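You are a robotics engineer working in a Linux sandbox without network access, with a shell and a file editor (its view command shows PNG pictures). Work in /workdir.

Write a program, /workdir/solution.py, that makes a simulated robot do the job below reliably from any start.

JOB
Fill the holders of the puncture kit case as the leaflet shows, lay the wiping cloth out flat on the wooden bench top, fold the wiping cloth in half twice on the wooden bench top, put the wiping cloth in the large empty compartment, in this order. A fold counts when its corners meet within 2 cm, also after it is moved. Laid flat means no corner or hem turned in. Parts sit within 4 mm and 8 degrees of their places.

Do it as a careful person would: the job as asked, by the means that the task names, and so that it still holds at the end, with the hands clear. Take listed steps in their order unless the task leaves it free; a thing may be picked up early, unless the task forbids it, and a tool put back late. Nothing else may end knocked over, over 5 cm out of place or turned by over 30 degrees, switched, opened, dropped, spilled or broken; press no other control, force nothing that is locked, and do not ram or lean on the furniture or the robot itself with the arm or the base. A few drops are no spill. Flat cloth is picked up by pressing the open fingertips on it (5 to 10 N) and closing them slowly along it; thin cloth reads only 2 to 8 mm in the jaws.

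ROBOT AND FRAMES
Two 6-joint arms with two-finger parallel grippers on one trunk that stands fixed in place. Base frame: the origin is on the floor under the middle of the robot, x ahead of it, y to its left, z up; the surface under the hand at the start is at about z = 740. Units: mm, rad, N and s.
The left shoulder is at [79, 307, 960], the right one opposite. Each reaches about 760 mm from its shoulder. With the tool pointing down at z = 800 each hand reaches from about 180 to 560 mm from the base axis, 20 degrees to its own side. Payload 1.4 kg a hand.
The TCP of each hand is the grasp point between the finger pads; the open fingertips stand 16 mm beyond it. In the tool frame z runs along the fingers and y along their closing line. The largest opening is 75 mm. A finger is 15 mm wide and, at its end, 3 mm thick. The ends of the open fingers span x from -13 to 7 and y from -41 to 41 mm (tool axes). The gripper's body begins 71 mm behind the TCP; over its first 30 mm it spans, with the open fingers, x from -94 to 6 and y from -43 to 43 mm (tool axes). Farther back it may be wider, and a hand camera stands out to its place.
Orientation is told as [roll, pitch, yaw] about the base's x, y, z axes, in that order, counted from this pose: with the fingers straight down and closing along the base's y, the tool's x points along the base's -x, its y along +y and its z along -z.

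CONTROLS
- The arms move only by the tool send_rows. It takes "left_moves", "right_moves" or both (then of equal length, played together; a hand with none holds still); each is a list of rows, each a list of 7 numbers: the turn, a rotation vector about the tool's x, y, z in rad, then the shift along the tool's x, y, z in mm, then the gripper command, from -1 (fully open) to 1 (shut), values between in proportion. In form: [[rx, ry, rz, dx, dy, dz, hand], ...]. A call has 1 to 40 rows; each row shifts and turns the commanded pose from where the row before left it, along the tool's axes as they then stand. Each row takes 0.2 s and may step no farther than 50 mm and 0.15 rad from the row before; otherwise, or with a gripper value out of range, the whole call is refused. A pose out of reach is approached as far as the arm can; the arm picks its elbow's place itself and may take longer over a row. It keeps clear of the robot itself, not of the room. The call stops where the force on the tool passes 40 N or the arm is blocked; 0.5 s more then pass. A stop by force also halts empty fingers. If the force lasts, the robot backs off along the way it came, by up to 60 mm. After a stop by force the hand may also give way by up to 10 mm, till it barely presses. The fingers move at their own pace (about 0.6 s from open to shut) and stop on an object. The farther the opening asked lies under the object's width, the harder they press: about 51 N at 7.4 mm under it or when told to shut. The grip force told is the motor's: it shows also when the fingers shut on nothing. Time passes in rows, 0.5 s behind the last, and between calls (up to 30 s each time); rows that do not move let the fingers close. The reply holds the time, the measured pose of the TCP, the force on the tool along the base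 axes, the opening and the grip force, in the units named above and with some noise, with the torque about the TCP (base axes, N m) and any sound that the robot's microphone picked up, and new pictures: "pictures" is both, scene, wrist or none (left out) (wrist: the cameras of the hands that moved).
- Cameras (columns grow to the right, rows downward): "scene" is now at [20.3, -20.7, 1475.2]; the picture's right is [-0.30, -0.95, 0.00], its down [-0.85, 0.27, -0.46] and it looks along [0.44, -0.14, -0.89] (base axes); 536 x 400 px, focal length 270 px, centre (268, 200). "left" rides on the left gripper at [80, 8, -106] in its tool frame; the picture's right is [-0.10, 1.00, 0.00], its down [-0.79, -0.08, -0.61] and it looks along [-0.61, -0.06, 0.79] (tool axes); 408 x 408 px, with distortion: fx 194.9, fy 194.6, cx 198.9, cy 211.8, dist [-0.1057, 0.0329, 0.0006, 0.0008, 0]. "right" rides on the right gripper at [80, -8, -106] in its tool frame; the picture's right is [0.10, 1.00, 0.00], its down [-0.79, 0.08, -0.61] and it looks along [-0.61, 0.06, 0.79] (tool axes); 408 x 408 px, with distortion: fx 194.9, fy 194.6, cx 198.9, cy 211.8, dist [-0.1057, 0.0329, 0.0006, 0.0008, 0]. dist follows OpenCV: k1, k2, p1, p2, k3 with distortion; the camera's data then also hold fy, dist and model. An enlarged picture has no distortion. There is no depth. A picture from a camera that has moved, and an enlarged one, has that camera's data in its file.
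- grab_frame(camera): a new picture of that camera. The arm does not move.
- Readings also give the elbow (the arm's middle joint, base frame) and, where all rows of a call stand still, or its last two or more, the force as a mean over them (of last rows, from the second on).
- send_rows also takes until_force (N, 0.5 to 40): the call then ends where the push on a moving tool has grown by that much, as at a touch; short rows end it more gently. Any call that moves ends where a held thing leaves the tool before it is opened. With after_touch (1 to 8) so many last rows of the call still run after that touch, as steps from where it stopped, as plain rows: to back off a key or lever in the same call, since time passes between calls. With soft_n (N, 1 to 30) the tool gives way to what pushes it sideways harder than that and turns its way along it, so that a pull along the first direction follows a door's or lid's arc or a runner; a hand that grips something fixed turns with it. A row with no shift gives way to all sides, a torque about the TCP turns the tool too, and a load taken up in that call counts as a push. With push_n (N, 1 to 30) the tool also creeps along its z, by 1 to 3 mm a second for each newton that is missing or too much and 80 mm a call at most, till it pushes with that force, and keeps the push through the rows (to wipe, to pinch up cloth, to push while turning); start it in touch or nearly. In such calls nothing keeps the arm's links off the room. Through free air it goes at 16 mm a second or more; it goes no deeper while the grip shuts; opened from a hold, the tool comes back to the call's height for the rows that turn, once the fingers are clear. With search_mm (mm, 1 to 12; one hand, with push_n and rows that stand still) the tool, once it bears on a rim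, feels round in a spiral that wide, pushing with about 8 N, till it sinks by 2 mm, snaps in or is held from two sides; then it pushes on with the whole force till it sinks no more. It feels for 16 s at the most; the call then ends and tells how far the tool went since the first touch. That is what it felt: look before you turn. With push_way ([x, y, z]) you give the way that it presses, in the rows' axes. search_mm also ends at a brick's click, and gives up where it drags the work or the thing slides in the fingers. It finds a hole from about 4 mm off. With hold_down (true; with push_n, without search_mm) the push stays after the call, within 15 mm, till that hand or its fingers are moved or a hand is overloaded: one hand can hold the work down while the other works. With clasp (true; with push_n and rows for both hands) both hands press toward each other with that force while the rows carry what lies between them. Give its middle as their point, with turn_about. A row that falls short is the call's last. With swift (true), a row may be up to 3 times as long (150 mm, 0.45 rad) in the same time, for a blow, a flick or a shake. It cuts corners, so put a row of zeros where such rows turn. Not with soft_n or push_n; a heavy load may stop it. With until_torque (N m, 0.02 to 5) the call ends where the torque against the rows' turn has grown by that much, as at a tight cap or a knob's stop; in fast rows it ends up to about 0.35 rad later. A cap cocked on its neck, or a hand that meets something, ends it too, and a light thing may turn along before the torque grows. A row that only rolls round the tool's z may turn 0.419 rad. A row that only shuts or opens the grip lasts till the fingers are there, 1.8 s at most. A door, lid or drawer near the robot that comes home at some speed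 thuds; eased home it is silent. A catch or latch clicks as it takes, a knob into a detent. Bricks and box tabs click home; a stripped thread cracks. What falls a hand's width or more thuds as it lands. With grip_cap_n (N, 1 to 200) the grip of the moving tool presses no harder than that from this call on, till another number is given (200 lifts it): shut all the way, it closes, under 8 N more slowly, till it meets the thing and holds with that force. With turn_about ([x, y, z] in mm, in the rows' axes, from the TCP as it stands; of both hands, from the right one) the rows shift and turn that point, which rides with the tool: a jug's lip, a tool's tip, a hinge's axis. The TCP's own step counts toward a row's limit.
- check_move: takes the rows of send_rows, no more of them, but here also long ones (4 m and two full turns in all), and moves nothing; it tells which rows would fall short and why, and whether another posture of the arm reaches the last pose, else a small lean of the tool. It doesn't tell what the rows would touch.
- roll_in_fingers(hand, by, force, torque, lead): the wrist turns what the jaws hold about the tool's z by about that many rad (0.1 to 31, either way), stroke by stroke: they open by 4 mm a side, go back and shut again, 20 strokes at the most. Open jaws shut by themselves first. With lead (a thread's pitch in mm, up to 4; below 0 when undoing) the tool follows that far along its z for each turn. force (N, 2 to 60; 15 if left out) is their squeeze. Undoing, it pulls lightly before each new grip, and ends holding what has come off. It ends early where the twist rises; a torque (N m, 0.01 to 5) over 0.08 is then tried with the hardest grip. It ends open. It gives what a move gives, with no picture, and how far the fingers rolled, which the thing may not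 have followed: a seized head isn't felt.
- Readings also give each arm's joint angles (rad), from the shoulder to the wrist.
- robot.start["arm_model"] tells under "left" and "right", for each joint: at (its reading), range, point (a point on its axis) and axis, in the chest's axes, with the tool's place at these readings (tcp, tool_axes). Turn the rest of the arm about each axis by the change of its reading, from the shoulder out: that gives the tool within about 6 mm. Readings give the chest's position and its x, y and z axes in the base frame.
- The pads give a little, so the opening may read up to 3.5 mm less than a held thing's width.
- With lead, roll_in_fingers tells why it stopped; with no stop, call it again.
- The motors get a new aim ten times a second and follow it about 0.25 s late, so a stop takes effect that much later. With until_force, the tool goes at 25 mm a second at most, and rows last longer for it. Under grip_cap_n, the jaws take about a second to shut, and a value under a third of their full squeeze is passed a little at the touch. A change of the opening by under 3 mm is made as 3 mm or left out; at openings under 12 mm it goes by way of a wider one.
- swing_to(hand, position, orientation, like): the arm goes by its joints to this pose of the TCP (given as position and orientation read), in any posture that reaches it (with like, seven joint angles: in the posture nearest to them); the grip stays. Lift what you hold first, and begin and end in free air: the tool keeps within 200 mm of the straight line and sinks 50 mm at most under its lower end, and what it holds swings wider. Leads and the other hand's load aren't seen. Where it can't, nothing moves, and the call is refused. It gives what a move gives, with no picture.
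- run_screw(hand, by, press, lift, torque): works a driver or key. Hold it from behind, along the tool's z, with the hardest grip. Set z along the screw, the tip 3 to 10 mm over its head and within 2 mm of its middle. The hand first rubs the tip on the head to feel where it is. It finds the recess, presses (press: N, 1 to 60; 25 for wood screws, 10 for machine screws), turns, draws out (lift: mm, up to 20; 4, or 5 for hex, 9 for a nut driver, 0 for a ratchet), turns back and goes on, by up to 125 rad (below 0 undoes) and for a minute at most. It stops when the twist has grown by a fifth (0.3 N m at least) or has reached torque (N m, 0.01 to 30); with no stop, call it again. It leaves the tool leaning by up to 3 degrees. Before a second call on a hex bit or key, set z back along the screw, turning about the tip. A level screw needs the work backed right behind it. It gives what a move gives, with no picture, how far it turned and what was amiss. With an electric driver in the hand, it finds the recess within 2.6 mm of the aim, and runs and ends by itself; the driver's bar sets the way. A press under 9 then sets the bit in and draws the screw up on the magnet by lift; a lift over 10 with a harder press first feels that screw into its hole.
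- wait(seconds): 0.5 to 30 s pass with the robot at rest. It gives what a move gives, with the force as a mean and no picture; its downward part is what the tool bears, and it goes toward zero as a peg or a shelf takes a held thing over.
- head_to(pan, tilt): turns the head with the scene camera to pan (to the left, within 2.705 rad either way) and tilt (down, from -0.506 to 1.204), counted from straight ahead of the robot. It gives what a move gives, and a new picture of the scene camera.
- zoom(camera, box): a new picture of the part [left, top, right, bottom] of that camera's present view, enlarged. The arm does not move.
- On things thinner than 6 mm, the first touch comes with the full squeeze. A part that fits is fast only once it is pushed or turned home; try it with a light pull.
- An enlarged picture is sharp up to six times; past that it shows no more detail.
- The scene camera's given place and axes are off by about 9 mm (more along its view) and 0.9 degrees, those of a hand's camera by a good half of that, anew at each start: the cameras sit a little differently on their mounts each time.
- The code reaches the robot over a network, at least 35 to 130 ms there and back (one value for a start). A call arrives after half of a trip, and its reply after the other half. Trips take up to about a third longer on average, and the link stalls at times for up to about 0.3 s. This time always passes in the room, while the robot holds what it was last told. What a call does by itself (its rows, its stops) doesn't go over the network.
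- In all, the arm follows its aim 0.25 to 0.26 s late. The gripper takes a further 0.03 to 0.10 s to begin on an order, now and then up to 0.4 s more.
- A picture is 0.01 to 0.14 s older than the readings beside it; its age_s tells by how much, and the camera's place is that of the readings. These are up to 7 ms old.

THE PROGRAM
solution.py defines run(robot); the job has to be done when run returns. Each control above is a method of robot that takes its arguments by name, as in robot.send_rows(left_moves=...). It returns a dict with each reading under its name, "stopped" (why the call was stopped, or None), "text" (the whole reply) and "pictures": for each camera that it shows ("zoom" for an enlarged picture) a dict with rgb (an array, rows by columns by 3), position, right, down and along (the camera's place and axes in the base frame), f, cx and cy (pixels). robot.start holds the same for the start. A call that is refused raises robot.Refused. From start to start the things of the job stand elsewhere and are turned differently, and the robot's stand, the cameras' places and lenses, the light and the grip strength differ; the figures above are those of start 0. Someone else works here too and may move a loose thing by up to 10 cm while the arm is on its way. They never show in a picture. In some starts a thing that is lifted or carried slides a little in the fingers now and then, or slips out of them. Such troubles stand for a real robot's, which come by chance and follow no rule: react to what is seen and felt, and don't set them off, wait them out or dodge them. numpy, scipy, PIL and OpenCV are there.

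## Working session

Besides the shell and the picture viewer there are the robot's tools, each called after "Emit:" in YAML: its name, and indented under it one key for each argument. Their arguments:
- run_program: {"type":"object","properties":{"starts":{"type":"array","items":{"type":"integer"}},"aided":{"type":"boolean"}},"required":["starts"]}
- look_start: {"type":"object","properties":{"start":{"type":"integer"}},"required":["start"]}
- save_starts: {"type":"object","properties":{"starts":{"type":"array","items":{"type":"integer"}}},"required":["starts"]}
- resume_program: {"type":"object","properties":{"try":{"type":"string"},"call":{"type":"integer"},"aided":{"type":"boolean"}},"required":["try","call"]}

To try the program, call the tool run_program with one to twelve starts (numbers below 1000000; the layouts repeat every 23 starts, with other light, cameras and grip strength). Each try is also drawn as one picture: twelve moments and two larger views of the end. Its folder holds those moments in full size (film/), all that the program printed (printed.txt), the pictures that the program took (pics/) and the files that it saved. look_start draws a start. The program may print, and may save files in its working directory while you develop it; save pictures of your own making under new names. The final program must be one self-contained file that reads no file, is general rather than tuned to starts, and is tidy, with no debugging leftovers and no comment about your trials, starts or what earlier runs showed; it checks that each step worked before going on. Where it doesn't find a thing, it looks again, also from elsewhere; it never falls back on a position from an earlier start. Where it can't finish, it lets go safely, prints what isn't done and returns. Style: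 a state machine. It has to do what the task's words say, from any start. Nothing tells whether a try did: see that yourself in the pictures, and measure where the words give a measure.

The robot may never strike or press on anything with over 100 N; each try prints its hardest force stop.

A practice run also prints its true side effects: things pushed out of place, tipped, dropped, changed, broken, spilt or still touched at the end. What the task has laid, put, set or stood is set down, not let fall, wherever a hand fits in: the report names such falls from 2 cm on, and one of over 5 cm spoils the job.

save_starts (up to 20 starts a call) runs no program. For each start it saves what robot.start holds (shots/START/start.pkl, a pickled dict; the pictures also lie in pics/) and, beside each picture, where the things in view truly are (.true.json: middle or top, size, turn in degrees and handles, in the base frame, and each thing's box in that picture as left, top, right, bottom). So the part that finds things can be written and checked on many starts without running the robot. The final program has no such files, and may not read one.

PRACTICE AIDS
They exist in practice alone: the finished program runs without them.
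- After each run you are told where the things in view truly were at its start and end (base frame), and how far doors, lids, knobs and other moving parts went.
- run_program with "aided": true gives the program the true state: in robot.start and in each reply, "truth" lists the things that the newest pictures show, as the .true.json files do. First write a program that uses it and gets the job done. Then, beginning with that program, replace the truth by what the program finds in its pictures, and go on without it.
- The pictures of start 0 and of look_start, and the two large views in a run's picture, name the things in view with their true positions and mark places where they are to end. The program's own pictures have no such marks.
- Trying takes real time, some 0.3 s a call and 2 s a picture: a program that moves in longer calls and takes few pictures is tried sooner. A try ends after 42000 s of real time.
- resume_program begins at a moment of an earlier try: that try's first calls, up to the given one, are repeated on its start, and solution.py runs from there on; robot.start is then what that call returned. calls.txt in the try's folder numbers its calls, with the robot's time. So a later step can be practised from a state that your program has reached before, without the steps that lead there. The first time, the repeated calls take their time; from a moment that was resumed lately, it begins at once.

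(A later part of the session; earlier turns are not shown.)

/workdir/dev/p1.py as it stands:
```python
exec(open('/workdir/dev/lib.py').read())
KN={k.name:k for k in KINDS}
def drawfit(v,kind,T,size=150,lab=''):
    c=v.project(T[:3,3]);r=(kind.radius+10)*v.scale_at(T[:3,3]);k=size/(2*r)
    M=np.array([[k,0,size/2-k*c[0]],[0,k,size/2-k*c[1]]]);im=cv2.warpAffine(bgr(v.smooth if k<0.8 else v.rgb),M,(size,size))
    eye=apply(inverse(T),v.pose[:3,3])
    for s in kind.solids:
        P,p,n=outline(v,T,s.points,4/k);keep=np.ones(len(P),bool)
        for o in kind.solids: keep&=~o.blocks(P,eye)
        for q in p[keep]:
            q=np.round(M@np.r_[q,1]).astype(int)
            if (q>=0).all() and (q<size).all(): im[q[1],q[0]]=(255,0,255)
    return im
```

View /workdir/tmp/m.png

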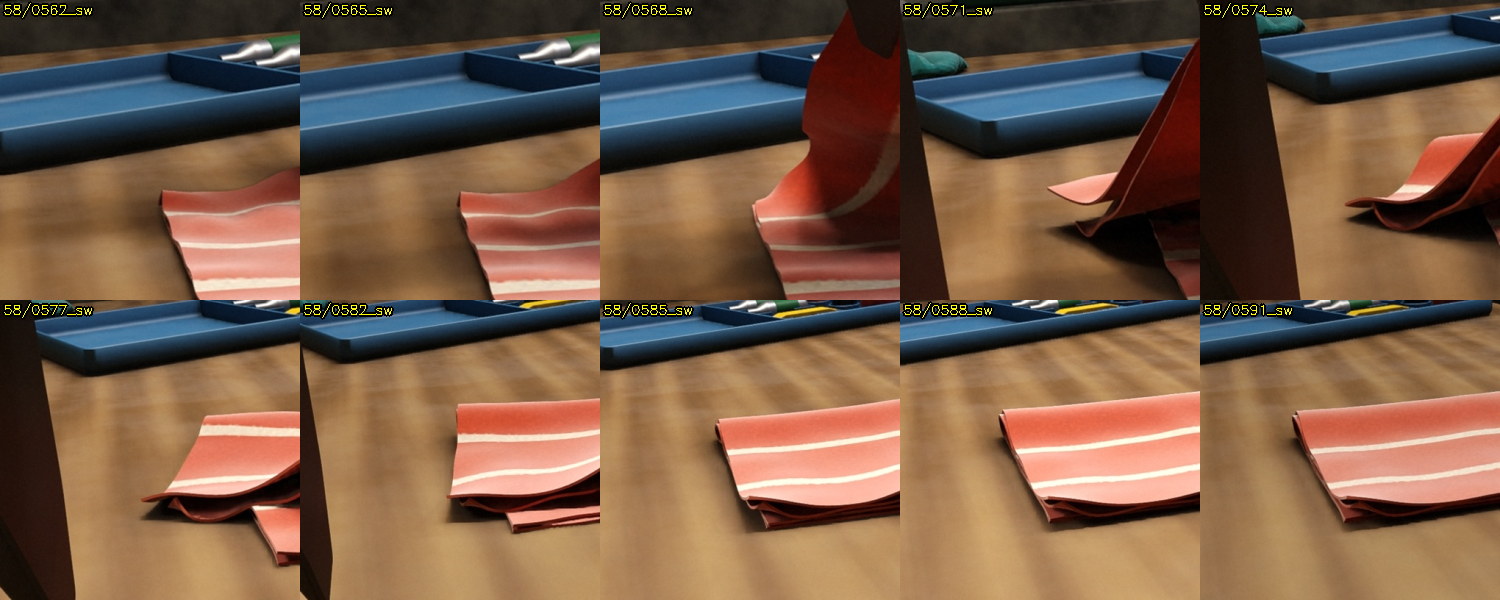

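```bash
cd /workdir; grep -v "  ~" runs/092_start48/printed.txt | awk -F'[[ ]' '$2>=365 && $2<=432' | cut -c1-170 | head -50; echo ....; grep -v "  ~" runs/092_start48/printed.txt | awk -F'[[ ]' '$2>=604 && $2<=676' | cut -c1-170 | head -50
```

```text
[366 513s] CHECK tyre lever 4.2 1.05 1.02 0.63 ([1, 1, 0], 0, 0)
[366 513s] CHECK spoke key 4.2 0.77 1.61 0.22 ([0, 0, 0], 0, 58)
[366 513s] CHECK gas cartridge 4.2 0.65 2.18 0.17 ([-1, 1, 0], 6, 0)
[366 513s] CHECK tyre lever 4.2 1.04 0.76 0.42 ([2, 0, 0], 0, 0)
[366 513s] CHECK patch tin 4.2 0.95 1.08 0.31 ([1, 0, 0], 0, -11)
[366 513s] CHECK gas cartridge 4.2 0.65 0.36 0.23 ([1, 0, 0], 9, 0)
[366 513s] survey [('ver', 339, -31, 0.98), ('ver', 336, 12, 0.98), ('dge', 344, -123, 0.66), ('dge', 343, -78, 0.63), ('tin', 244, -3, 0.89), ('key', 249, -72, 0.73)] Fa
[371 537s] look glue bottle 0.81 [-0.63 -3.92  0.17] [-0.01 -0.    0.  ] 0.01
[371 537s] GRASP glue bottle right 1.76 yaw -0.16 tilt -0.1 sway -0.0
[385 553s] gripped 24.9 26.4 [-0.47  0.55 -0.64]
[390 557s] hold 0.92 0.92 [-1.33 -0.32 -0.74] 0.63 24.9
[390 557s] PLACE 0.35 []
[392 561s] sight right 0.29 0.05 [ -7.08   7.29  -2.06  -6.47 -13.96  -7.31]
[392 561s] sight right 0.33 0.05 [ -9.14  -6.08  -0.87   1.55 -13.96   1.11]
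[392 561s] SETBACK the case is not where it was seen
[397 571s] STATE survey
[399 574s] sight scene 0.69 0.03 [-0.05  0.01 -0.01 -0.05 -0.03  0.13]
[404 576s] CHECK tyre lever 4.2 1.03 1.87 1.17 ([1, 1, 0], 0, 0)
[404 576s] CHECK spoke key 4.2 0.78 1.53 0.15 ([0, 0, 0], 0, 58)
[404 576s] CHECK gas cartridge 4.2 0.68 2.29 0.35 ([-1, 1, 0], 6, 0)
[404 576s] CHECK tyre lever 4.2 1.04 0.76 0.43 ([2, 0, 0], 0, 0)
[404 576s] CHECK patch tin 4.2 0.95 1.1 0.34 ([1, 0, 0], 0, -11)
[404 576s] CHECK gas cartridge 4.2 0.68 0.22 0.3 ([1, 0, 0], 9, 0)
[404 576s] survey [('ver', 339, -31, 0.98), ('ver', 336, 12, 0.98), ('dge', 344, -123, 0.66), ('dge', 343, -78, 0.65), ('tin', 244, -3, 0.89), ('key', 249, -72, 0.72), ('
[406 591s] look glue bottle 0.85 [ 0.55  2.73 -2.2 ] [-0. -0. -0.] 0.0
[406 591s] GRASP glue bottle right 1.27 yaw -0.07 tilt -0.1 sway 0.0
[414 602s] gripped 24.9 26.4 [-0.9   0.1  -0.42]
[418 606s] hold 0.86 0.86 [-0.84 -0.29 -0.6 ] 0.47 24.9
[418 606s] PLACE 0.35 []
[420 610s] sight right 0.35 0.03 [-1.12  0.25 -0.08 -1.01 -0.67  1.33]
[420 610s] sight right 0.35 0.03 [-1.13  0.41 -0.07 -1.08 -0.64  0.91]
[420 610s] SETBACK the case is not where it was seen
[425 620s] STATE survey
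[427 623s] sight scene 0.69 0.03 [-0.06  0.02 -0.01 -0.06 -0.03  0.13]
[432 624s] CHECK tyre lever 4.2 1.05 1.02 0.62 ([1, 1, 0], 0, 0)
[432 624s] CHECK spoke key 4.2 0.76 1.47 0.28 ([0, 0, 0], 0, 58)
[432 624s] CHECK gas cartridge 4.2 0.64 2.26 0.15 ([-1, 1, 0], 6, 0)
[432 624s] CHECK tyre lever 4.2 1.04 0.76 0.42 ([2, 0, 0], 0, 0)
[432 624s] CHECK patch tin 4.2 0.95 1.08 0.33 ([1, 0, 0], 0, -11)
[432 624s] CHECK gas cartridge 4.2 0.66 0.27 0.3 ([1, 0, 0], 9, 0)
[432 624s] survey [('ver', 339, -31, 0.98), ('ver', 336, 12, 0.98), ('dge', 344, -123, 0.65), ('dge', 343, -78, 0.62), ('tin', 244, -3, 0.89), ('key', 249, -72, 0.71), ('
....
[605 922s] sight scene 0.69 0.01 [-0.03  0.02 -0.01 -0.06  0.    0.11]
[610 924s] CHECK tyre lever 4.2 1.05 1.01 0.63 ([1, 1, 0], 0, 0)
[610 924s] CHECK spoke key 4.2 0.76 1.46 0.2 ([0, 0, 0], 0, 58)
[610 924s] CHECK gas cartridge 4.2 0.63 2.42 0.52 ([-1, 1, 0], 6, 0)
[610 924s] CHECK tyre lever 4.2 1.04 0.76 0.43 ([2, 0, 0], 0, 0)
[610 924s] CHECK patch tin 4.2 0.95 1.15 0.3 ([1, 0, 0], 0, -11)
[610 924s] CHECK gas cartridge 4.2 0.66 0.26 0.29 ([1, 0, 0], 9, 0)
[610 924s] survey [('ver', 339, -31, 0.98), ('ver', 336, 12, 0.98), ('dge', 344, -122, 0.66), ('dge', 343, -78, 0.62), ('tin', 244, -3, 0.89), ('key', 249, -71, 0.69), ('
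[613 940s] look glue bottle 0.83 [ 1.02  2.14 -2.75] [-0.01 -0.   -0.  ] 0.01
[613 940s] GRASP glue bottle right 1.07 yaw 0.12 tilt -0.1 sway 0.0
[624 954s] gripped 25.2 26.4 [-0.07  0.52 -2.24]
[628 957s] hold 0.78 0.78 [-0.71 -0.32 -0.51] 0.42 25.2
[628 957s] PLACE 0.35 []
[630 961s] sight right 0.36 0.89 [-0.86  1.1   0.07 -1.21 -0.04 -1.75]
[632 963s] hold 0.77 0.77 [-0.26  0.12 -0.19] 0.15 25.2
[645 975s] SEAT glue bottle 2 [ 1.42  1.59 -1.44]
[646 983s] SEARCHED [-0.23 -0.37 -2.24]
[652 990s] CHECK glue bottle 3.5 0.71 25.39 35.87 ([23, 17, -9], 111, 149)
[652 990s] SETBACK the glue bottle does not sit in its holder
[652 990s] STATE survey
[654 993s] sight scene 0.64 0.02 [-0.02  0.03 -0.   -0.06 -0.    0.1 ]
[659 994s] CHECK tyre lever 4.2 1.03 1.87 1.16 ([1, 1, 0], 0, 0)
[659 994s] CHECK spoke key 4.2 0.75 1.4 0.2 ([0, 0, 0], 0, 58)
[659 994s] CHECK gas cartridge 4.2 0.66 2.38 1.11 ([-1, 1, 0], 6, 0)
[659 994s] CHECK tyre lever 4.2 1.04 0.79 0.42 ([2, 0, 0], 0, 0)
[659 994s] CHECK patch tin 4.2 0.95 1.1 0.35 ([1, 0, 0], 0, -11)
[659 994s] CHECK gas cartridge 4.2 0.68 0.23 0.27 ([1, 0, 0], 9, 0)
[659 994s] survey [('ver', 339, -31, 0.99), ('ver', 336, 12, 0.98), ('dge', 344, -123, 0.66), ('dge', 343, -78, 0.62), ('tin', 244, -3, 0.89), ('key', 249, -72, 0.73), ('
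[659 994s] SETBACK there is no way to grip the glue bottle
[659 994s] STATE survey
[660 994s] sight scene 0.63 0.03 [-0.01  0.02 -0.   -0.04  0.04  0.16]
[665 1013s] CHECK tyre lever 4.2 1.03 1.88 1.15 ([1, 1, 0], 0, 0)
[665 1013s] CHECK spoke key 4.2 0.81 1.52 0.11 ([0, 0, 0], 0, 58)
[665 1013s] CHECK gas cartridge 4.2 0.66 2.45 1.11 ([-1, 1, 0], 6, 0)
[665 1013s] CHECK tyre lever 4.2 1.04 0.79 0.42 ([2, 0, 0], 0, 0)
[665 1013s] CHECK patch tin 4.2 0.95 1.12 0.31 ([1, 0, 0], 0, -11)
[665 1013s] CHECK gas cartridge 4.2 0.65 0.33 0.41 ([1, 0, 0], 9, 0)
[665 1013s] survey [('ver', 339, -31, 0.99), ('ver', 336, 12, 0.98), ('dge', 344, -122, 0.66), ('dge', 343, -78, 0.65), ('tin', 244, -3, 0.89), ('key', 249, -71, 0.73), (
[674 1042s] SETBACK there is no way to grip the glue bottle
[674 1042s] STATE survey
[676 1053s] sight scene 0.63 0.02 [-0.01  0.02 -0.01 -0.05 -0.02  0.16]
```

```bash
cd /workdir && cat src/83_filler.py src/82_planner.py
```

```text
class Filler:
    """Finds the parts and seats them in their holders."""
    SQUEEZE, LOOSE, PRESS = 25.0, 12.0, 2.8

    def __init__(self, rig, bench):
        self.rig, self.bench, self.layout = rig, bench, Layout(rig.calibration)
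        self.seated = set()  # of (kind, number of the holder)
        self.attempts = Counter()
        self.doubted = []  # parts that were seen but could not be picked
        self.holder = self.part = self.grasp = None

    # Looking

    def survey(self):
        """Measure the case, the parts, the board and the cloth with the scene camera."""
        rig, layout = self.rig, self.layout
        rig.park(*HANDS)
        self.bench.check_case()
        covered = spot_cloth(rig.turn_head(*HEAD_POSES[0]))
        layout.cloth = np.zeros((0, 3)) if covered is None else covered
        case = layout.case()[:3, 3]
        views = [rig.zoom_on([370, case[1] + aside, BENCH_Z], 215) for aside in (330, 20)] + [self.bench.view_holders()]
        layout.parts = self._parts_in(views)
        loose = [part.place for part in layout.parts if outside(layout.case(), CASE_HALF, part.place) > 0]
        near = np.mean(loose or [[320, case[1] + 280, 0]], 0) if layout.board is None else layout.board[:3, 3]
        board = spot_board(views[0], near)
        if board is not None:
            moved = layout.board is None or np.linalg.norm(board[:3, 3] - near) > 6
            layout.board = board
            if moved:
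                layout.parts = self._parts_in(views)
        if layout.board is None:
            raise Setback("the parts board was not found")
        seen = self._see_case(views[2], layout.case())
        self.seated = {holder for holder in self.seated if self._sits(views[2], seen, holder, 4.2) is True}
        trace("survey", [(p.kind.name[-3:], int(p.place[0]), int(p.place[1]), round(p.score, 2)) for p in layout.parts], board is None)

    def _parts_in(self, views, known=()):
        parts = []
        for kind in KINDS:
            own = [part for part in known if part.kind is kind]
            for part in sorted((p for view in views for p in self.layout.find(view, kind)), key=lambda p: -p.score):
                if all(np.linalg.norm(apply(p.pose, p.kind.cloud) - part.place, axis=1).min() > 0.35 * kind.width
                       for p in own + parts):
                    own.append(part)
            parts += sorted(own, key=lambda p: self._doubts(p) - p.score)[:len(kind.seats)]
        return parts

    def _doubts(self, part):
        return sum(p.kind is part.kind and np.linalg.norm(p.place - part.place) < 15 for p in self.doubted)

    def _part_in(self, holder):
        seat = self.layout.seat(*holder)[:3, 3]
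        return next((p for p in self.layout.parts if p.kind is holder[0] and np.linalg.norm(p.place - seat) < 16), None)

    def _sits(self, view, case, holder, limit):
        """Whether a part appears level and within so many mm of its seat; None if it cannot be made out."""
        kind, number = holder
        seat = case @ kind.seats[number]
        found = self.layout.find(view, kind, seat)
        trace_fit("check", view, kind, found[0].pose if found else seat)
        if not found:
            trace("CHECK", kind.name, limit, "unseen", true_part(kind, number))
            return None
        T = found[0].pose
        moves = apply(turned_about(seat, -kind.turn_onto(T, seat), seat[:3, 3]), kind.corners) - apply(seat, kind.corners)
        sight = unit(seat[:3, 3] - view.pose[:3, 3])
        shift, sway = (np.linalg.norm(np.cross(m, sight), axis=-1).max() for m in (T[:3, 3] - seat[:3, 3], moves))
        trace("CHECK", kind.name, limit, found[0].score, shift, sway, true_part(kind, number))
        return bool(max(shift, sway * (2.2 if kind is LEVER and self.attempts[holder] < 3 else 1)) < limit)

    def _other_views(self):
        """Views of what the deck hides from the scene camera, and of the rest of the bench."""
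        rig, y = self.rig, self.layout.board[1, 3]
        for aside in (70, -70, 210, -210):
            hand = "left" if y + aside > -30 else "right"
            rig.park(other(hand))
            rig.jaws[hand] = 75.0
            rig.travel(hand, tool_pose([275, y + aside, 850], 0.0, -0.35), rest=1)
            yield rig.look(hand)
        rig.park(*HANDS)
        for pan, tilt in HEAD_POSES:
            wide = rig.turn_head(pan, tilt)
            for corner in product((0, 0.275, 0.55), (0.1, 0.35)):
                yield rig.zoom("scene", np.r_[corner, np.add(corner, 0.45)] * np.tile(wide.size, 2))

    def empty(self):
        return [(kind, k) for kind in KINDS for k in range(len(kind.seats)) if (kind, k) not in self.seated]

    def choose(self):
        """Take on the next empty holder and a part for it; False if all are filled."""
        empty = self.empty()
        if not empty:
            return False
        kind, views = empty[0][0], self._other_views()
        for looks, view in enumerate(chain([None], views)):
            if view is not None:
                self.layout.parts = self._parts_in([view], self.layout.parts)
            placed = [self._part_in(holder) for holder in self.seated]
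            free = [part for part in self.layout.parts if part.kind is kind and part not in placed]
            sure = [part for part in free if part.score > kind.doubtful and not self._doubts(part)]
            if sure and (looks >= 2 or self.seated or len(self.layout.parts) == len(empty)) or free and looks >= 4:
                break
        if not free:
            raise Setback(f"no {kind.name} was found")
        pairs = product([holder for holder in empty if holder[0] is kind], sure or free)
        self.holder, self.part = min(pairs, key=lambda pair: self._awkwardness(*pair) + 4 * self._doubts(pair[1]))
        return True

    def _awkwardness(self, holder, part):
        if self._part_in(holder):
            return -1 if self._part_in(holder) is part else 9
        return np.linalg.norm(part.kind.turn_onto(part.pose, self.layout.seat(*holder)))

    def _planner(self):
        return Planner(self.rig, self.layout, self.part, self.layout.seat(*self.holder), self.holds())

    def _in_sight(self, hand, T):
        """A pose of a hand, moved ahead until the deck is out of its camera's way."""
        for _ in range(2):
            T = self.rig.leaned(hand, self.rig.off_deck(hand, shifted(T, EX * max(190 - apply(T, CAMERA)[0], 0))), 0.05)
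        return T

    def _look_at_part(self, hand, T):
        """Measure the part anew from about this pose of a hand."""
        rig, part = self.rig, self.part
        T = self._in_sight(hand, T)
        while hand_clearance(T, 75.0, self.layout.clutter()) < 10:
            T = self._in_sight(hand, rig.raised(hand, T, T[2, 3] + 5))
        rig.park(other(hand))
        rig.jaws[hand] = 75.0
        rig.travel(hand, T, 835.0, rest=1)
        view = rig.zoom_on(apply(part.pose, part.kind.corners), 28, hand)
        found = self.layout.find(view, part.kind, part.pose)
        trace_fit("look", view, part.kind, found[0].pose if found else part.pose)
        least = part.kind.doubtful - 0.08 * (self._doubts(part) - 1)
        if not found or found[0].score < least or np.linalg.norm(found[0].place - part.place) > 20:
            raise Setback(f"the {part.kind.name} is not where it was seen")
        trace("look", part.kind.name, found[0].score, found[0].place - part.place, part.kind.turn_onto(found[0].pose, part.pose), np.linalg.norm(part.kind.lean(found[0].pose)))
        part.pose = found[0].pose
        return unit(part.place - view.pose[:3, 3])

    def _look_from_aside(self):
        """A lever shows only from the side which end is its tip."""
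        part = self.part
        for _ in range(2):
            options = []
            for hand, yaw, tilt in product(HANDS, np.radians(np.arange(0, 360, 20)), (0.15, 0.3, 0.45, 0.6)):
                T = self._in_sight(hand, tool_pose(part.place, yaw, tilt) @ pose(UPRIGHT, [-12, 0, -65]))
                profile = abs(unit(part.place - apply(T, CAMERA)) @ part.pose[:3, 1])
                options.append((tilt - 4 * min(profile, 0.6) + 10 * max(0.25 - self.rig.margin(hand, T, 10), 0), hand, T))
            if abs(self._look_at_part(*min(options, key=by_first)[1:]) @ part.pose[:3, 1]) > 0.35:
                return

    # Picking

    def pick(self):
        """Grip the chosen part, lift it and see how it is held."""
        rig, part, grasp = self.rig, self.part, None
        self.doubted.append(copy(part))
        if part.kind is LEVER:
            self._look_from_aside()
        for _ in range(4):
            before, grasp = grasp, self._best_grasp(grasp)
            if before and before.hand == grasp.hand and self._change(before, grasp) < 1:
                break
            self._look_at_part(grasp.hand, shifted(grasp.tool, EZ * 35))
        hand, tool, width = grasp.hand, grasp.tool, np.ptp(apply(grasp.hold, part.kind.corners)[:, 1])
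        trace("GRASP", part.kind.name, hand, grasp.cost, "yaw", heading(-tool[:3, 0]), "tilt", -tool[2, 0], "sway", tool[2, 1])
        rig.jaws[hand] = width + np.clip(hand_clearance(tool, width, self.layout.clutter(part)), 7, 14)
        rig.go({hand: [rig.raised(hand, tool, rig.at(hand)[2, 3])]}, 80, rest=1)
        rig.go({hand: [rig.above(hand, tool, 25)]}, 80, rest=1)
        rig.ease(hand, shifted(tool, EZ * 5), 2.0, 12.0)
        rig.ease(hand, tool, 0.7, 3.0)
        rig.set_jaws(hand, 0.0, loaded=True, grip_cap_n=self.SQUEEZE)
        hold = inverse(rig.at(hand)) @ tool @ grasp.hold
        hold[1, 3] = 0
        if abs(hold[2, 1]) < 0.1:
            hold = turned_about(hold, turn_between(hold[:3, 1], EY * np.sign(hold[1, 1])), hold[:3, 3])
        self.grasp = grasp._replace(hold=hold)
        trace("gripped", rig.width(hand), width, rig.at(hand)[:3, 3] - tool[:3, 3])
        if not min(width, part.kind.width) - 6 < rig.width(hand) < width + 3.5:
            raise Setback(f"the {part.kind.name} was not gripped")
        self.doubted.pop()
        lifted = rig.above(hand, tool, 25)
        rig.go({hand: [lifted]}, 70)
        if apply(lifted, CAMERA)[0] < 185:
            self._carry(self._in_sight(hand, shifted(lifted, EZ * 25)), 0)

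    @staticmethod
    def _change(before, grasp):
        return np.linalg.norm(step_between(before.tool, grasp.tool) / ([0.45] * 3 + [20] * 3))

    def _best_grasp(self, before):
        """The best grasp, with a liking for the one chosen before."""
        grasps = self._planner().first_grasps()
        if not grasps:
            raise Setback(f"there is no way to grip the {self.part.kind.name}")
        if before:
            grasps.sort(key=lambda g: g.cost + 0.5 * min(self._change(before, g) + 2 * (g.hand != before.hand), 2))
        return grasps[0]

    def holds(self):
        return self.grasp is not None and self.rig.width(self.grasp.hand) > 6

    def _see_hold(self, margin=20):
        """Measure how the part sits in the fingers; gives the view."""
        rig, kind, (_, hand, _, hold) = self.rig, self.part.kind, self.grasp
        if not self.holds():
            raise Setback(f"the {kind.name} slipped from the fingers")
        tool = rig.at(hand)
        view = rig.zoom_on(apply(tool @ hold, kind.corners), margin, hand)
        to_part = np.kron(np.eye(2), hold[:3, :3].T)
        info = to_part @ spread_info([0.012, 0.012, 0.02], [1.2, 0.6, 0.8]) @ to_part.T
        fits = [fit_part(view, kind, tool @ hold, info, CLOSE[1:]), (tool @ hold, kind.doubtful + 0.05)]
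        for turn, along, out in product((0, -0.35, 0.35), (0, -9, 9), (0, 7)):
            slid = tool @ shifted(turned_about(hold, EY * turn, TIPS), [along, 0, out])
            T, score = fit_part(view, kind, slid, info / 60, CLOSE)
            fits.append((T, score - 0.12))
            if fits[0][1] > kind.doubtful + 0.12:
                break
        T, score = max(fits, key=itemgetter(1))
        trace("hold", score, fits[0][1], (inverse(tool) @ T)[:3, 3] - hold[:3, 3], np.linalg.norm(kind.turn_onto(T, tool @ hold)) * 57, rig.width(hand))
        trace_fit("hold", view, kind, T)
        self.grasp = self.grasp._replace(hold=inverse(tool) @ T)
        return view

    # Placing

    def _carry(self, tool, rise):
        """Bring the part so many mm over a pose of the hand, no higher than what lies on the way demands."""
        rig, (_, hand, _, hold) = self.rig, self.grasp
        target = rig.above(hand, tool, rise)
        things = np.r_[self.layout.clutter(self.part), self.layout.walls()]
        tree, load, start = cKDTree(things), apply(hold, self.part.kind.cloud), rig.at(hand)
        for height in np.arange(BENCH_Z + 50, BENCH_Z + 140, 10):
            ends = [rig.raised(hand, T, height) for T in (start, target)]
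            path = ends[:1] + rig.route(hand, ends[1], 0.0, ends[0])
            passed = [stepped(a, step_between(a, b) * share) for a, b in zip(path, path[1:]) for share in np.arange(8) / 7]
            if all(min(hand_clearance(T, rig.width(hand), things), tree.query(apply(T, load))[0].min()) > 12 for T in passed):
                break
        rig.go({hand: path + [target]}, 120, rest=1)

    def place(self):
        """Seat the held part, or else set it down where it can be gripped better."""
        self._see_hold()
        planner = self._planner()
        seating = planner.seating(self.grasp)
        ways = planner.detours([self.grasp._replace(cost=0)]) if seating.cost > 3 else []
        trace("PLACE", seating.cost, ways and ways[0][0])
        if ways and ways[0][0] < 1.5 * seating.cost:
            self._carry(ways[0][2].tool, 25)
            self._set_down(ways[0][2].tool)
        elif np.isfinite(seating.cost):
            self._carry(seating.tool, 30)
            self._seat(seating.tool)
        else:
            raise Setback(f"the {self.part.kind.name} cannot be placed as it is held")

    def _set_down(self, tool):
        hand = self.grasp.hand
        self.rig.move({hand: [shifted(tool, EZ * 5), pressing(hand, tool, 2.0)]}, 40, loaded=True)
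        self._release(12.0)

    def _release(self, play):
        rig, hand = self.rig, self.grasp.hand
        here = rig.at(hand)
        rig.move({hand: [here]}, 40, loaded=True)
        rig.work_jaws(max(rig.width(hand), self.part.kind.width) + play, {hand: here})
        self.grasp = None
        rig.move({hand: [rig.above(hand, here, rise) for rise in (15, 35)]}, 70, rest=1)

    def put_back(self):
        """Set down whatever part is held, where it was taken."""
        if self.holds():
            if np.linalg.norm(self.rig.at(self.grasp.hand)[:2, 3] - self.grasp.tool[:2, 3]) > 10:
                self._carry(self.grasp.tool, 25)
            self._set_down(self.grasp.tool)
        elif self.grasp is not None:
            self._release(12.0)

    def _without_parts(self, view):
        view = copy(view)
        view.clear = view.clear.copy()
        view.hide([apply(part.pose, part.kind.corners) for part in self.layout.parts], 2)
        return view

    def _see_case(self, view, guess):
        """The case's pose in a close view."""
        view = self._without_parts(view)
        T, _, share = fit_case_widely(view, guess, 0.015, 0.6)
        trace("case", share, step_between(guess, T) * [57, 57, 57, 1, 1, 1], level=2)
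        trace_case(view, T)
        return T if share > 0.3 else guess

    def _aim(self, case):
        """The case's pose as the hand's camera shows it, and the pose of the hand that seats the part."""
        view, (kind, number) = self._see_hold(45), self.holder
        tool = self.rig.at(self.grasp.hand)
        T = self.part.pose = tool @ self.grasp.hold
        case = self._see_case(view, case)
        seat = case @ kind.seats[number]
        axis = 2 if kind.is_round else 0
        return case, shifted(turned_about(tool, turn_between(T[:3, axis], seat[:3, axis]), T[:3, 3]), seat[:3, 3] - T[:3, 3])

    def _seat(self, target):
        rig, hand, (kind, number) = self.rig, self.grasp.hand, self.holder
        known = self.layout.case()
        self.part.pose = rig.at(hand) @ self.grasp.hold
        view = self._without_parts(rig.look(hand))
        case = self.bench.sight_case(hand, view, least=0.35)
        if case is None:
            rig.calibration.move_case(known)
            case = self.bench.sight_case(hand, view, 0.06, 0.5)
        if case is None or np.linalg.norm((case @ inverse(known) @ target - target)[:3, 3]) > 25:
            raise Setback("the case is not where it was seen")
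        target = case @ inverse(known) @ target
        for vigour in (2.4, 3.2):
            rig.move({hand: [shifted(target, EZ * 13)]}, 60, rest=1)
            case, target = self._aim(case)
            entry = shifted(target, -2 * (kind is CARTRIDGE) * case[:3, 0])  # a round end finds its own way in
            rig.ease(hand, shifted(entry, EZ * 3), 0.5, 2.0)
            trace_seat(self, "over", case, target)
            rig.move({hand: [pressing(hand, entry, self.PRESS)]}, 30, rest=1, loaded=True)
            trace("SEAT", kind.name, int(vigour), rig.at(hand)[:3, 3] - target[:3, 3])
            trace_seat(self, "pressed", case, target)
            self._jiggle(hand, entry, vigour, -case[:3, 0])
            trace("SEARCHED", rig.at(hand)[:3, 3] - target[:3, 3])
            trace_seat(self, "stirred", case, target)
            off = rig.at(hand)[:3, 3] - target[:3, 3]
            if off[2] < 2.5 and np.linalg.norm(off[:2]) < 3.8:
                break
        self._release(6.0)
        rig.calibration.unsettle_case()
        self.attempts[self.holder] += 1
        self.part.pose = case @ kind.seats[number]
        view = self._look_back(hand, target)
        limit = min(3.1 + 0.4 * self.attempts[self.holder], 4.2)
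        if off[2] > 5.5 or self._sits(view, self._see_case(view, case), self.holder, limit) is False:
            raise Setback(f"the {kind.name} does not sit in its holder")
        self.seated.add(self.holder)

    def _jiggle(self, hand, tool, force, rearward):
        """Press the part down and work it to and fro, so that it slips off a holder's wall into its seat."""
        across = level(heading(tool[:3, 1]))
        along = np.cross(EZ, across) * np.sign(np.cross(EZ, across) @ rearward)
        path = []
        for step in range(1, 37):
            swell = force * min(0.6 + step / 40, 1, (36 - step) / 6)
            aside = swell * (along * np.sin(step * np.pi / 8) + 0.4 * across * np.sin(step * 1.3))
            turn = 0.015 * swell * (EZ * np.sin(step) + across * np.sin(step * 1.7))
            T = turned_about(pressing(hand, tool, self.PRESS, aside), turn, apply(tool, TIPS))
            path.append(self.rig.off_deck(hand, T, self.rig.width(hand), 5))
        squeeze = self.LOOSE if self.part.kind is LEVER else self.SQUEEZE  # a lever has to pivot in the fingers
        self.rig.move({hand: path}, 60, rest=1, loaded=True, grip_cap_n=squeeze)

    def _look_back(self, hand, tool):
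        """A view of the part that was let go at this pose of the hand."""
        rig = self.rig
        above = rig.raised(hand, tool, tool[2, 3] + 50 + 15 * (self.part.kind is GLUE))
        ahead = self._in_sight(hand, shifted(above, unit(above[:3, 0] * [-1, -1, 0]) * 35))
        rig.go({hand: [ahead if rig.margin(hand, ahead) > 0.05 else self._in_sight(hand, above)]})
        rig.set_jaws(hand, 75.0, 2)
        return rig.zoom_on(apply(self.part.pose, self.part.kind.corners), 45, hand)


Grasp = namedtuple("Grasp", "cost hand tool hold")  # hold: the part's pose in the tool's frame
NO_GRASP = Grasp(np.inf, None, None, None)


class Planner:
    """Chooses how to grip a part, and whether it has to be set down and gripped anew on its way."""
    TILTS = np.arange(-0.9, 0.95, 0.1)

    def __init__(self, rig, layout, part, seat, held):
        self.least = -2.5 if held else 0.3  # the room asked for the fingers as they set the part down
        self.rig, self.layout, self.part, self.kind, self.seat = rig, layout, part, part.kind, seat
        self.clutter, self.walls = layout.clutter(part), layout.walls()

    def strain(self, hand, T, least=0.3):
        """What speaks against a pose of a hand around the part; infinite if it cannot be taken."""
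        opening = self.kind.width + 6
        if joint_margin(hand, T) < -0.05 or deck_margin(T, opening) < 0:
            return np.inf
        outer = np.r_[apply(T, np.concatenate(finger_solids(opening))), apply(T, PALM) - EZ * 4,
                      apply(T, [CAMERA - EZ * 12]) - EZ * 28]
        room = hand_clearance(T, opening, self.clutter)
        if min((outer[:, 2] - self.layout.ground(outer)).min(), hand_clearance(T, opening, self.walls), room + 2) < least:
            return np.inf
        reading = self.rig.calibration.reading_for(hand, T)
        margin = min(joint_margin(hand, shifted(reading, EZ * z)) for z in (0, 35))
        to_deck = deck_margin(reading, opening + 8)
        if margin < 0.06 or to_deck < 6:
            return np.inf
        return (3 * T[2, 0] ** 2 + 6 * T[2, 1] ** 2 + 4 * max(0.25 - margin, 0)
                + (max(7 - room, 0) / 4) ** 2 + max(20 - to_deck, 0) / 15
                + 0.05 * joints(hand, T)[5] ** 2 + np.linalg.norm(T[:3, 3] - ARM_BASE[hand]) / 1000)

    def grasps(self, T):
        return next(filter(None, (self._grasps_at(T, grip) for grip in self.kind.grips)), [])

    def _grasps_at(self, T, grip):
        """For each hand and each way of holding a part at a pose, the best grasp."""
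        best = {}
        for variant in self.kind.variants(T):
            point = apply(variant, grip) - EZ * self.kind.sink
            for closing in variant[:3, 1] * np.array([[1]] if self.kind.is_round else [[1], [-1]]):
                sway = np.clip(np.arcsin(closing[2]), -0.3, 0.3)
                if abs(closing[2]) > 0.9:
                    closing, sway = np.cross(variant[:3, 0], closing), 0.0
                for tilt, hand in product(self.TILTS, HANDS):
                    tool = tips_pose(point, heading(closing) - np.pi / 2, tilt, sway)
                    tips = apply(tool, np.concatenate(finger_solids(self.kind.width + 10)))
                    tool[2, 3] += np.clip((self.layout.ground(tips) + 1.5 - tips[:, 2]).max(), 0, 6)
                    hold = inverse(tool) @ variant
                    key = hand, tuple(np.round(hold[:3, ::2].ravel(), 2))
                    best[key] = min(best.get(key, NO_GRASP), Grasp(self.strain(hand, tool), hand, tool, hold), key=by_first)
        return sorted((grasp for grasp in best.values() if np.isfinite(grasp.cost)), key=by_first)

    def placing(self, grasp, T, slack=0.0):
        """The best way to bring a part that is held so to a pose, or to lean off it by some slack."""
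        options = []
        for variant in self.kind.variants(T):
            tool = variant @ inverse(grasp.hold)
            sway = turn_between(tool[:3, 1], level(heading(tool[:3, 1])))
            sway = unit(sway) * min(np.linalg.norm(sway), 0.05 + 2 * slack + (0.2 + 2.5 * slack) * (self.kind is LEVER))
            lean = turn_between(tool[:3, 2], -EZ)
            lean = unit(lean) * np.clip(np.linalg.norm(lean) - 0.6, 0, slack * (self.kind is GLUE))
            tool = turned_about(tool, sway + lean, T[:3, 3])
            tool[2, 3] += apply(T, self.kind.corners)[:, 2].min() - apply(tool @ grasp.hold, self.kind.corners)[:, 2].min()
            options.append(grasp._replace(cost=self.strain(grasp.hand, tool, self.least), tool=tool))
        return min(options, key=by_first)

    def seating(self, grasp):
        placing = self.placing(grasp, self.seat)
        return placing if placing.tool[2, 2] < -0.74 else NO_GRASP

    def rests(self):
        """Poses in which the part could be set down, the handiest first."""
        kind, layout = self.kind, self.layout
        others = cKDTree(np.r_[self.clutter, self.walls][:, :2])
        spots = level_grid(layout.board[:3, 3] + [60, -170, 0], 270, 27.0, 0).reshape(-1, 3)
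        spots = spots[(spots[:, 0] > 280) & (spots[:, 0] < 500)]
        room = np.minimum(others.query(spots[:, :2])[0], 80)
        between = (self.part.place + self.seat[:3, 3]) / 2
        order = np.argsort(np.linalg.norm(spots[:, :2] - [360, between[1]], axis=1) - 3 * room)
        for spot in spots[order]:
            for yaw in np.radians([0] if kind.spins_freely(kind.stances[0]) else np.arange(0, 360, 30)):
                T = kind.resting(kind.stances[0], yaw, at_height(spot, layout.ground(spot)))
                foot = (apply(T, kind.cloud)[:, None] + circle(9, 0, 6)).reshape(-1, 3)
                if np.ptp(layout.ground(foot)) == 0 and others.query(foot[:, :2])[0].min() > 4 and not layout.on_pegs(foot):
                    yield T

    def detours(self, grasps):
        """Ways by a resting place: their cost, the first grasp and its placing there."""
        finals, ways = self.grasps(self.seat)[:12:2], []
        for count, rest in enumerate(self.rests()):
            onward = min((final.cost + self.placing(final, rest).cost for final in finals), default=np.inf)
            for grasp in grasps if np.isfinite(onward) else ():
                placing = self.placing(grasp, rest, 0.14)
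                if np.isfinite(placing.cost):
                    ways.append((2.5 + grasp.cost + placing.cost + onward, grasp, placing))
            if count > (3 if self.kind.spins_freely(rest) else 30) * (1 if ways else 8):
                break
        return sorted(ways, key=by_first)

    def first_grasps(self):
        """Grasps of the part where it lies that lead to its holder, the best first."""
        T = self.part.pose
        lean = self.kind.lean(T)
        if np.linalg.norm(lean) < 0.06:
            T = turned_about(T, lean, T[:3, 3])
        grasps = self.grasps(T)
        ways = [(grasp.cost + 1.5 * self.seating(grasp).cost, grasp) for grasp in grasps]
        if min((cost for cost, _ in ways), default=np.inf) > 5:
            ways += [way[:2] for way in self.detours(grasps)]
        best = {id(grasp): grasp._replace(cost=cost) for cost, grasp in sorted(ways, key=by_first, reverse=True)}
        return sorted((grasp for grasp in best.values() if np.isfinite(grasp.cost)), key=by_first)
```

```bash
cd /workdir && cat src/30_case.py; grep -E "^  ~\[63[0-2] .*case" runs/092_start48/printed.txt; cat dev/fits.py | cut -c1-220; ls runs/092_start48/06[2-5]*
```

```text
# ----------------------------------------------------------------------------- the case
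# Its frame lies on the bench under its middle, with x toward the large compartment.

CASE_HALF = np.array([195.0, 100.0])
CASE_FLOOR, CASE_HEIGHT, COMPARTMENT_HALF = 4.0, 22.0, 96.0
DIVIDER_X, SLOT_X, RING_X, COMPARTMENT_X = -2.0, -66.3, -158.1, 95.5
# y, half width, half length, wall height
SLOTS = [(69, 10.1, 53.0, 6.5), (23, 10.1, 53.0, 6.5), (-23, 11.4, 44.0, 9.7), (-69, 11.4, 44.0, 9.7)]
RINGS = [(61, 23.25), (-9, 16.5), (-68, 13.5)]  # y, inner radius
WALL, RING_HEIGHT, FINGER_GAP = 3.8, 6.6, 16.0


def case_shell():
    rings = []
    for inset, z in ((3, 3), (1.3, 5), (0, 10), (0, 20), (0.8, 21.6)):
        corner = circle(12 - inset, z) @ rot(EZ * 0.001).T
        rings.append(corner + np.sign(corner) * [*(CASE_HALF - 12), 0])
    return np.concatenate(rings)


def case_walls():
    """Points on the upright faces inside the case: x, y, normal x, normal y, height."""
    rows = []

    def face(start, end, normal, height, count):
        rows.extend([*p, *normal, height] for p in np.linspace(start, end, count))

    for y, width, length, height in SLOTS:
        for end in (-1, 1):
            gap, inner, outer = (SLOT_X + end * d for d in (FINGER_GAP + 3, length, length + WALL))
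            face((inner, y - 8), (inner, y + 8), (-end, 0), height, 6)
            face((outer, y - 11), (outer, y + 11), (end, 0), height, 8)
            for side in (-1, 1):
                near, far = y + side * width, y + side * (width + WALL)
                face((gap, near), (inner - 3 * end, near), (0, -side), height, 9)
                face((gap, far), (inner, far), (0, side), height, 10)
    for y, radius in RINGS:
        for out in circle(1, 0, 40)[:, :2]:
            rows.append([*((RING_X, y) + out * radius), *-out, RING_HEIGHT])
            rows.append([*((RING_X, y) + out * (radius + WALL)), *out, RING_HEIGHT])
    for end in (-1, 1):
        x = DIVIDER_X + end * WALL / 2
        face((x, -88), (x, 88), (end, 0), 17.1, 40)
    return np.array(rows, float)


CASE_SHELL, CASE_WALLS = case_shell(), case_walls()
CASE_RIM = np.linspace(rectangle(CASE_HALF - 3), np.roll(rectangle(CASE_HALF - 3), 1, 0), 90).reshape(-1, 3)
GAP_POSTS = [[SLOT_X + end * FINGER_GAP, y + side * (width + d), height] for y, width, _, height in SLOTS
             for end, side, d in product((-1, 1), (-1, 1), (0, WALL))]
CASE_TOPS = np.r_[np.r_[CASE_WALLS[:, [0, 1, 4]], GAP_POSTS] + EZ * CASE_FLOOR, CASE_RIM + EZ * CASE_HEIGHT]


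def shell_edges(view, T, reach):
    """The case's outline: blue inside, wood outside."""
    points, pixels, normals = outline(view, T, CASE_SHELL, 5.0)
    keep = view.shows(pixels) & view.faces(apply(T, points))
    points, pixels, normals = points[keep], pixels[keep], normals[keep]
    offsets = np.arange(-reach - 1, reach + 1.5)
    blue = np.clip(view.blueness, -0.12, 0.12)
    inside, outside = (profiles(blue, pixels, normals, offsets + d) for d in (-2, 2))
    found, height = peaks(np.minimum(inside, -outside) + 0.3 * (inside - outside), offsets)
    return Edges(view, points, normals, pixels + normals * found[:, None], (height > 0.05) * 0.2)


def wall_edges(view, T, reach):
    """The walls inside the case: dark bands between their lit tops and the floor."""
    foot = np.c_[CASE_WALLS[:, :2], np.full(len(CASE_WALLS), CASE_FLOOR)]
    top = foot + EZ * CASE_WALLS[:, 4:]
    facing = np.c_[CASE_WALLS[:, 2:4], np.zeros(len(top))]
    at_top, at_foot, along = (view.project(apply(T, p)) for p in (top, foot, top + np.cross(EZ, facing)))
    normals = unit(along - at_top) @ [[0, -1], [1, 0]]
    width = ((at_foot - at_top) * normals).sum(1)
    normals, width = normals * np.sign(width)[:, None], np.abs(width)
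    eye = apply(inverse(T), view.pose[:3, 3])
    keep = ((((eye - top) * facing).sum(1) > 0) & (width > 0.5) & view.faces(apply(T, top))
            & view.shows(at_top) & view.shows(at_foot))
    top, foot, normals, width = top[keep], foot[keep], normals[keep], width[keep, None]
    middle = (at_top + at_foot)[keep] / 2

    offsets = np.arange(-reach - 1, reach + 1.2, 0.5)
    half = np.maximum(width / 2, 1.3)
    above, upper, lower, below = (profiles(view.light, middle, normals, offsets + d)
                                  for d in (-half - 1, 1 - half, half - 1, half + 1))
    found, height = peaks(above - upper + np.clip(7.5 - width, 0.3, 1) * (below - lower), offsets)
    beside = found[:, None] + np.c_[-half - 2, half + 2]
    contrast = height / (profiles(view.light, middle, normals, beside).mean(1) + 0.02)
    contrast *= (profiles(view.blueness, middle, normals, beside) > 0.03).all(1)
    points = np.where(width > 6.5, top, (top + foot) / 2)
    seen = view.project(apply(T, points)) + normals * found[:, None]
    return Edges(view, points, normals, seen, np.clip((contrast - 0.09) / 0.3, 0, 1))


def fit_case(view, guess, rough=()):
    """The case's pose in a view, its information, and the share of its walls that were found."""
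    T, loose = guess, spread_info(0.1, 30)
    for reach in rough:
        T, _ = solve_pose(T, [shell_edges(view, T, reach)], guess, loose / 10, reach / 2)
    for reach in (6, 4, 3, 2, 2):
        edges = [wall_edges(view, T, reach), shell_edges(view, T, reach)]
        T, info = solve_pose(T, edges, guess, loose, reach / 3)
    good, sought = agreement(T, edges[:1], 1.0)
    return T, info, good / max(sought, 80)


def fit_case_widely(view, guess, turn, enough=0.85):
    """As fit_case, when the camera may be turned by that much from where it is thought to be."""
    best = None
    for about in ((0, 0), (1, 0), (-1, 0), (0, 1), (0, -1), (1, 1), (1, -1), (-1, 1), (-1, -1)):
        start = stepped(view.pose, np.r_[about, 0, 0, 0, 0] * turn) @ inverse(view.pose) @ guess
        for rough in ((), (30, 30, 20, 20, 12, 8, 6)):
            fit = fit_case(view, start, rough)
            if best is None or fit[2] > best[2]:
                best = fit
            if best[2] > enough:
                return fit_case(view, best[0])
    return fit_case(view, best[0])


def spot_case(view):
    """The rough pose of a blue rectangle of the case's size, either way round, or None."""
    pitch = 5.0
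    grid = level_grid((500, -100), 750, pitch, BENCH_Z + 15)
    pixels = view.project(grid)
    blue = np.clip((sample(view.blueness, pixels) - 0.05) / 0.1, -1, 1) * view.shows(pixels)
    blue[grid[..., 0] < 60] = 0
    patch = level_grid((0, 0), 250, pitch, 0)
    best, found = 0.3, None
    for yaw in np.radians(np.arange(-90, 90, 2)):
        beyond = (np.abs(patch @ rot(EZ * yaw))[..., :2] - CASE_HALF).max(-1)
        kernel = (2.0 * (beyond < 0) - (beyond < 25)).astype(np.float32)
        score = cv2.filter2D(blue.astype(np.float32), -1, kernel, borderType=cv2.BORDER_CONSTANT)
        if score.max() > best * np.abs(kernel).sum():
            best = score.max() / np.abs(kernel).sum()
            found = pose(rot(EZ * yaw), [*grid.reshape(-1, 3)[score.argmax(), :2], BENCH_Z])
    return found

  ~[632 963s] case 0.35 [-1.06 -3.04 -0.23  0.47 -0.82  9.24]
# fits.py size cols files...
exec(open('/workdir/dev/p1.py').read())
size,cols=int(sys.argv[1]),int(sys.argv[2]);ims=[];L=[]
for f in sys.argv[3:]:
    v,r=loadview(f);v.clear=r[0].astype(np.float32);im=bgr(v.rgb);T=r[-1]
    im[morph(r[0],cv2.MORPH_GRADIENT,1)]=(0,255,0)
    k=size/max(im.shape[:2]);im=cv2.resize(im,None,fx=k,fy=k,interpolation=cv2.INTER_AREA)
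    E=part_edges(v,KN[r[1]],T,3) if len(r)==3 else [wall_edges(v,T,2)]
    for e in E:
        for p,er in zip(v.project(apply(T,e.points)),e.errors(T)):
            q=((p+.5)*k).astype(int);im[q[1],q[0]]=(255,0,255) if abs(er)<1.2 else (0,0,255)
    ims.append(im);L.append(f.split('start')[1][:-4])
montage(ims,'/workdir/tmp/m.png',cols,1,L)
runs/092_start48/0628_hold.pkl
runs/092_start48/0632_case.pkl
runs/092_start48/0632_hold.pkl
runs/092_start48/0652_case.pkl
runs/092_start48/0652_check.pkl
runs/092_start48/0652_jsurvey.pkl
runs/092_start48/0659_case.pkl
runs/092_start48/0659_check.pkl
runs/092_start48/0659_jsurvey.pkl
```

```bash
cd /workdir && python3 dev/fits.py 420 3 runs/092_start48/{0632_case,0632_hold,0652_case}.pkl; for d in runs/092_*; do echo -n "${d#*start}: "; grep -E "PLACE|sight (left|right)|\] case " $d/printed.txt | awk '/PLACE/{p=1;next} p==1&&/sight/{printf "%s/",$5;p=2;next} p==2&&/ case /{printf "%s ",$4;p=0}'; echo; done
```

```text
46: 1.0/0.96 1.0/0.86 1.0/0.97 1.0/0.61 0.99/0.44 0.72/0.76 0.66/0.64 
47: 0.88/0.76 0.99/0.94 0.9/0.82 0.94/0.95 0.99/0.94 1.0/0.9 0.99/0.64 0.95/0.25 0.98/0.59 0.3/0.99 0.28/0.99 0.85/0.3 
48: 1.0/0.92 1.0/0.89 1.0/0.93 1.0/0.96 0.39/0.57 0.96/0.61 0.29/1.0 0.35/1.0 0.23/1.0 0.25/1.0 0.28/1.0 0.3/1.0 0.34/1.0 0.31/1.0 0.36/0.35 
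49: 0.99/0.94 0.98/0.84 0.98/0.86 0.92/0.56 0.96/0.7 0.97/0.41 1.0/0.53 0.98/0.84 
50: 1.0/0.95 0.98/0.83 0.99/0.91 1.0/0.7 0.47/0.47 1.0/0.41 1.0/0.53 
53: 1.0/0.97 0.97/0.88 0.98/0.93 0.96/0.54 0.42/0.44 0.74/0.45 0.7/0.3 
54: 1.0/0.96 0.99/0.9 0.99/0.9 0.98/0.68 0.99/0.84 0.99/0.56 0.38/0.49 
55: 0.98/0.96 1.0/0.85 0.99/0.89 0.97/0.7 1.0/0.54 0.79/0.28 0.86/0.23 0.81/0.69 0.81/0.7 0.49/0.16 0.86/0.74 0.86/0.73 0.85/0.75 0.95/0.74 0.84/0.7 0.9/0.36 0.9/0.63 
58: 0.99/0.99 0.99/0.83 0.97/0.83 0.99/0.75 0.99/0.6 0.85/0.71 0.42/0.55 
61: 0.99/0.97 0.99/0.84 0.96/0.83 0.92/0.49 1.0/0.69 0.95/0.81 0.69/0.35 
62: 0.99/0.96 0.95/0.8 0.97/0.94 0.98/0.62 0.42/0.6 0.99/0.5 0.62/0.34 
66: 0.99/0.94 0.96/0.96 0.96/0.96 0.99/0.91 0.99/0.66 0.75/0.74 0.44/0.56 
```

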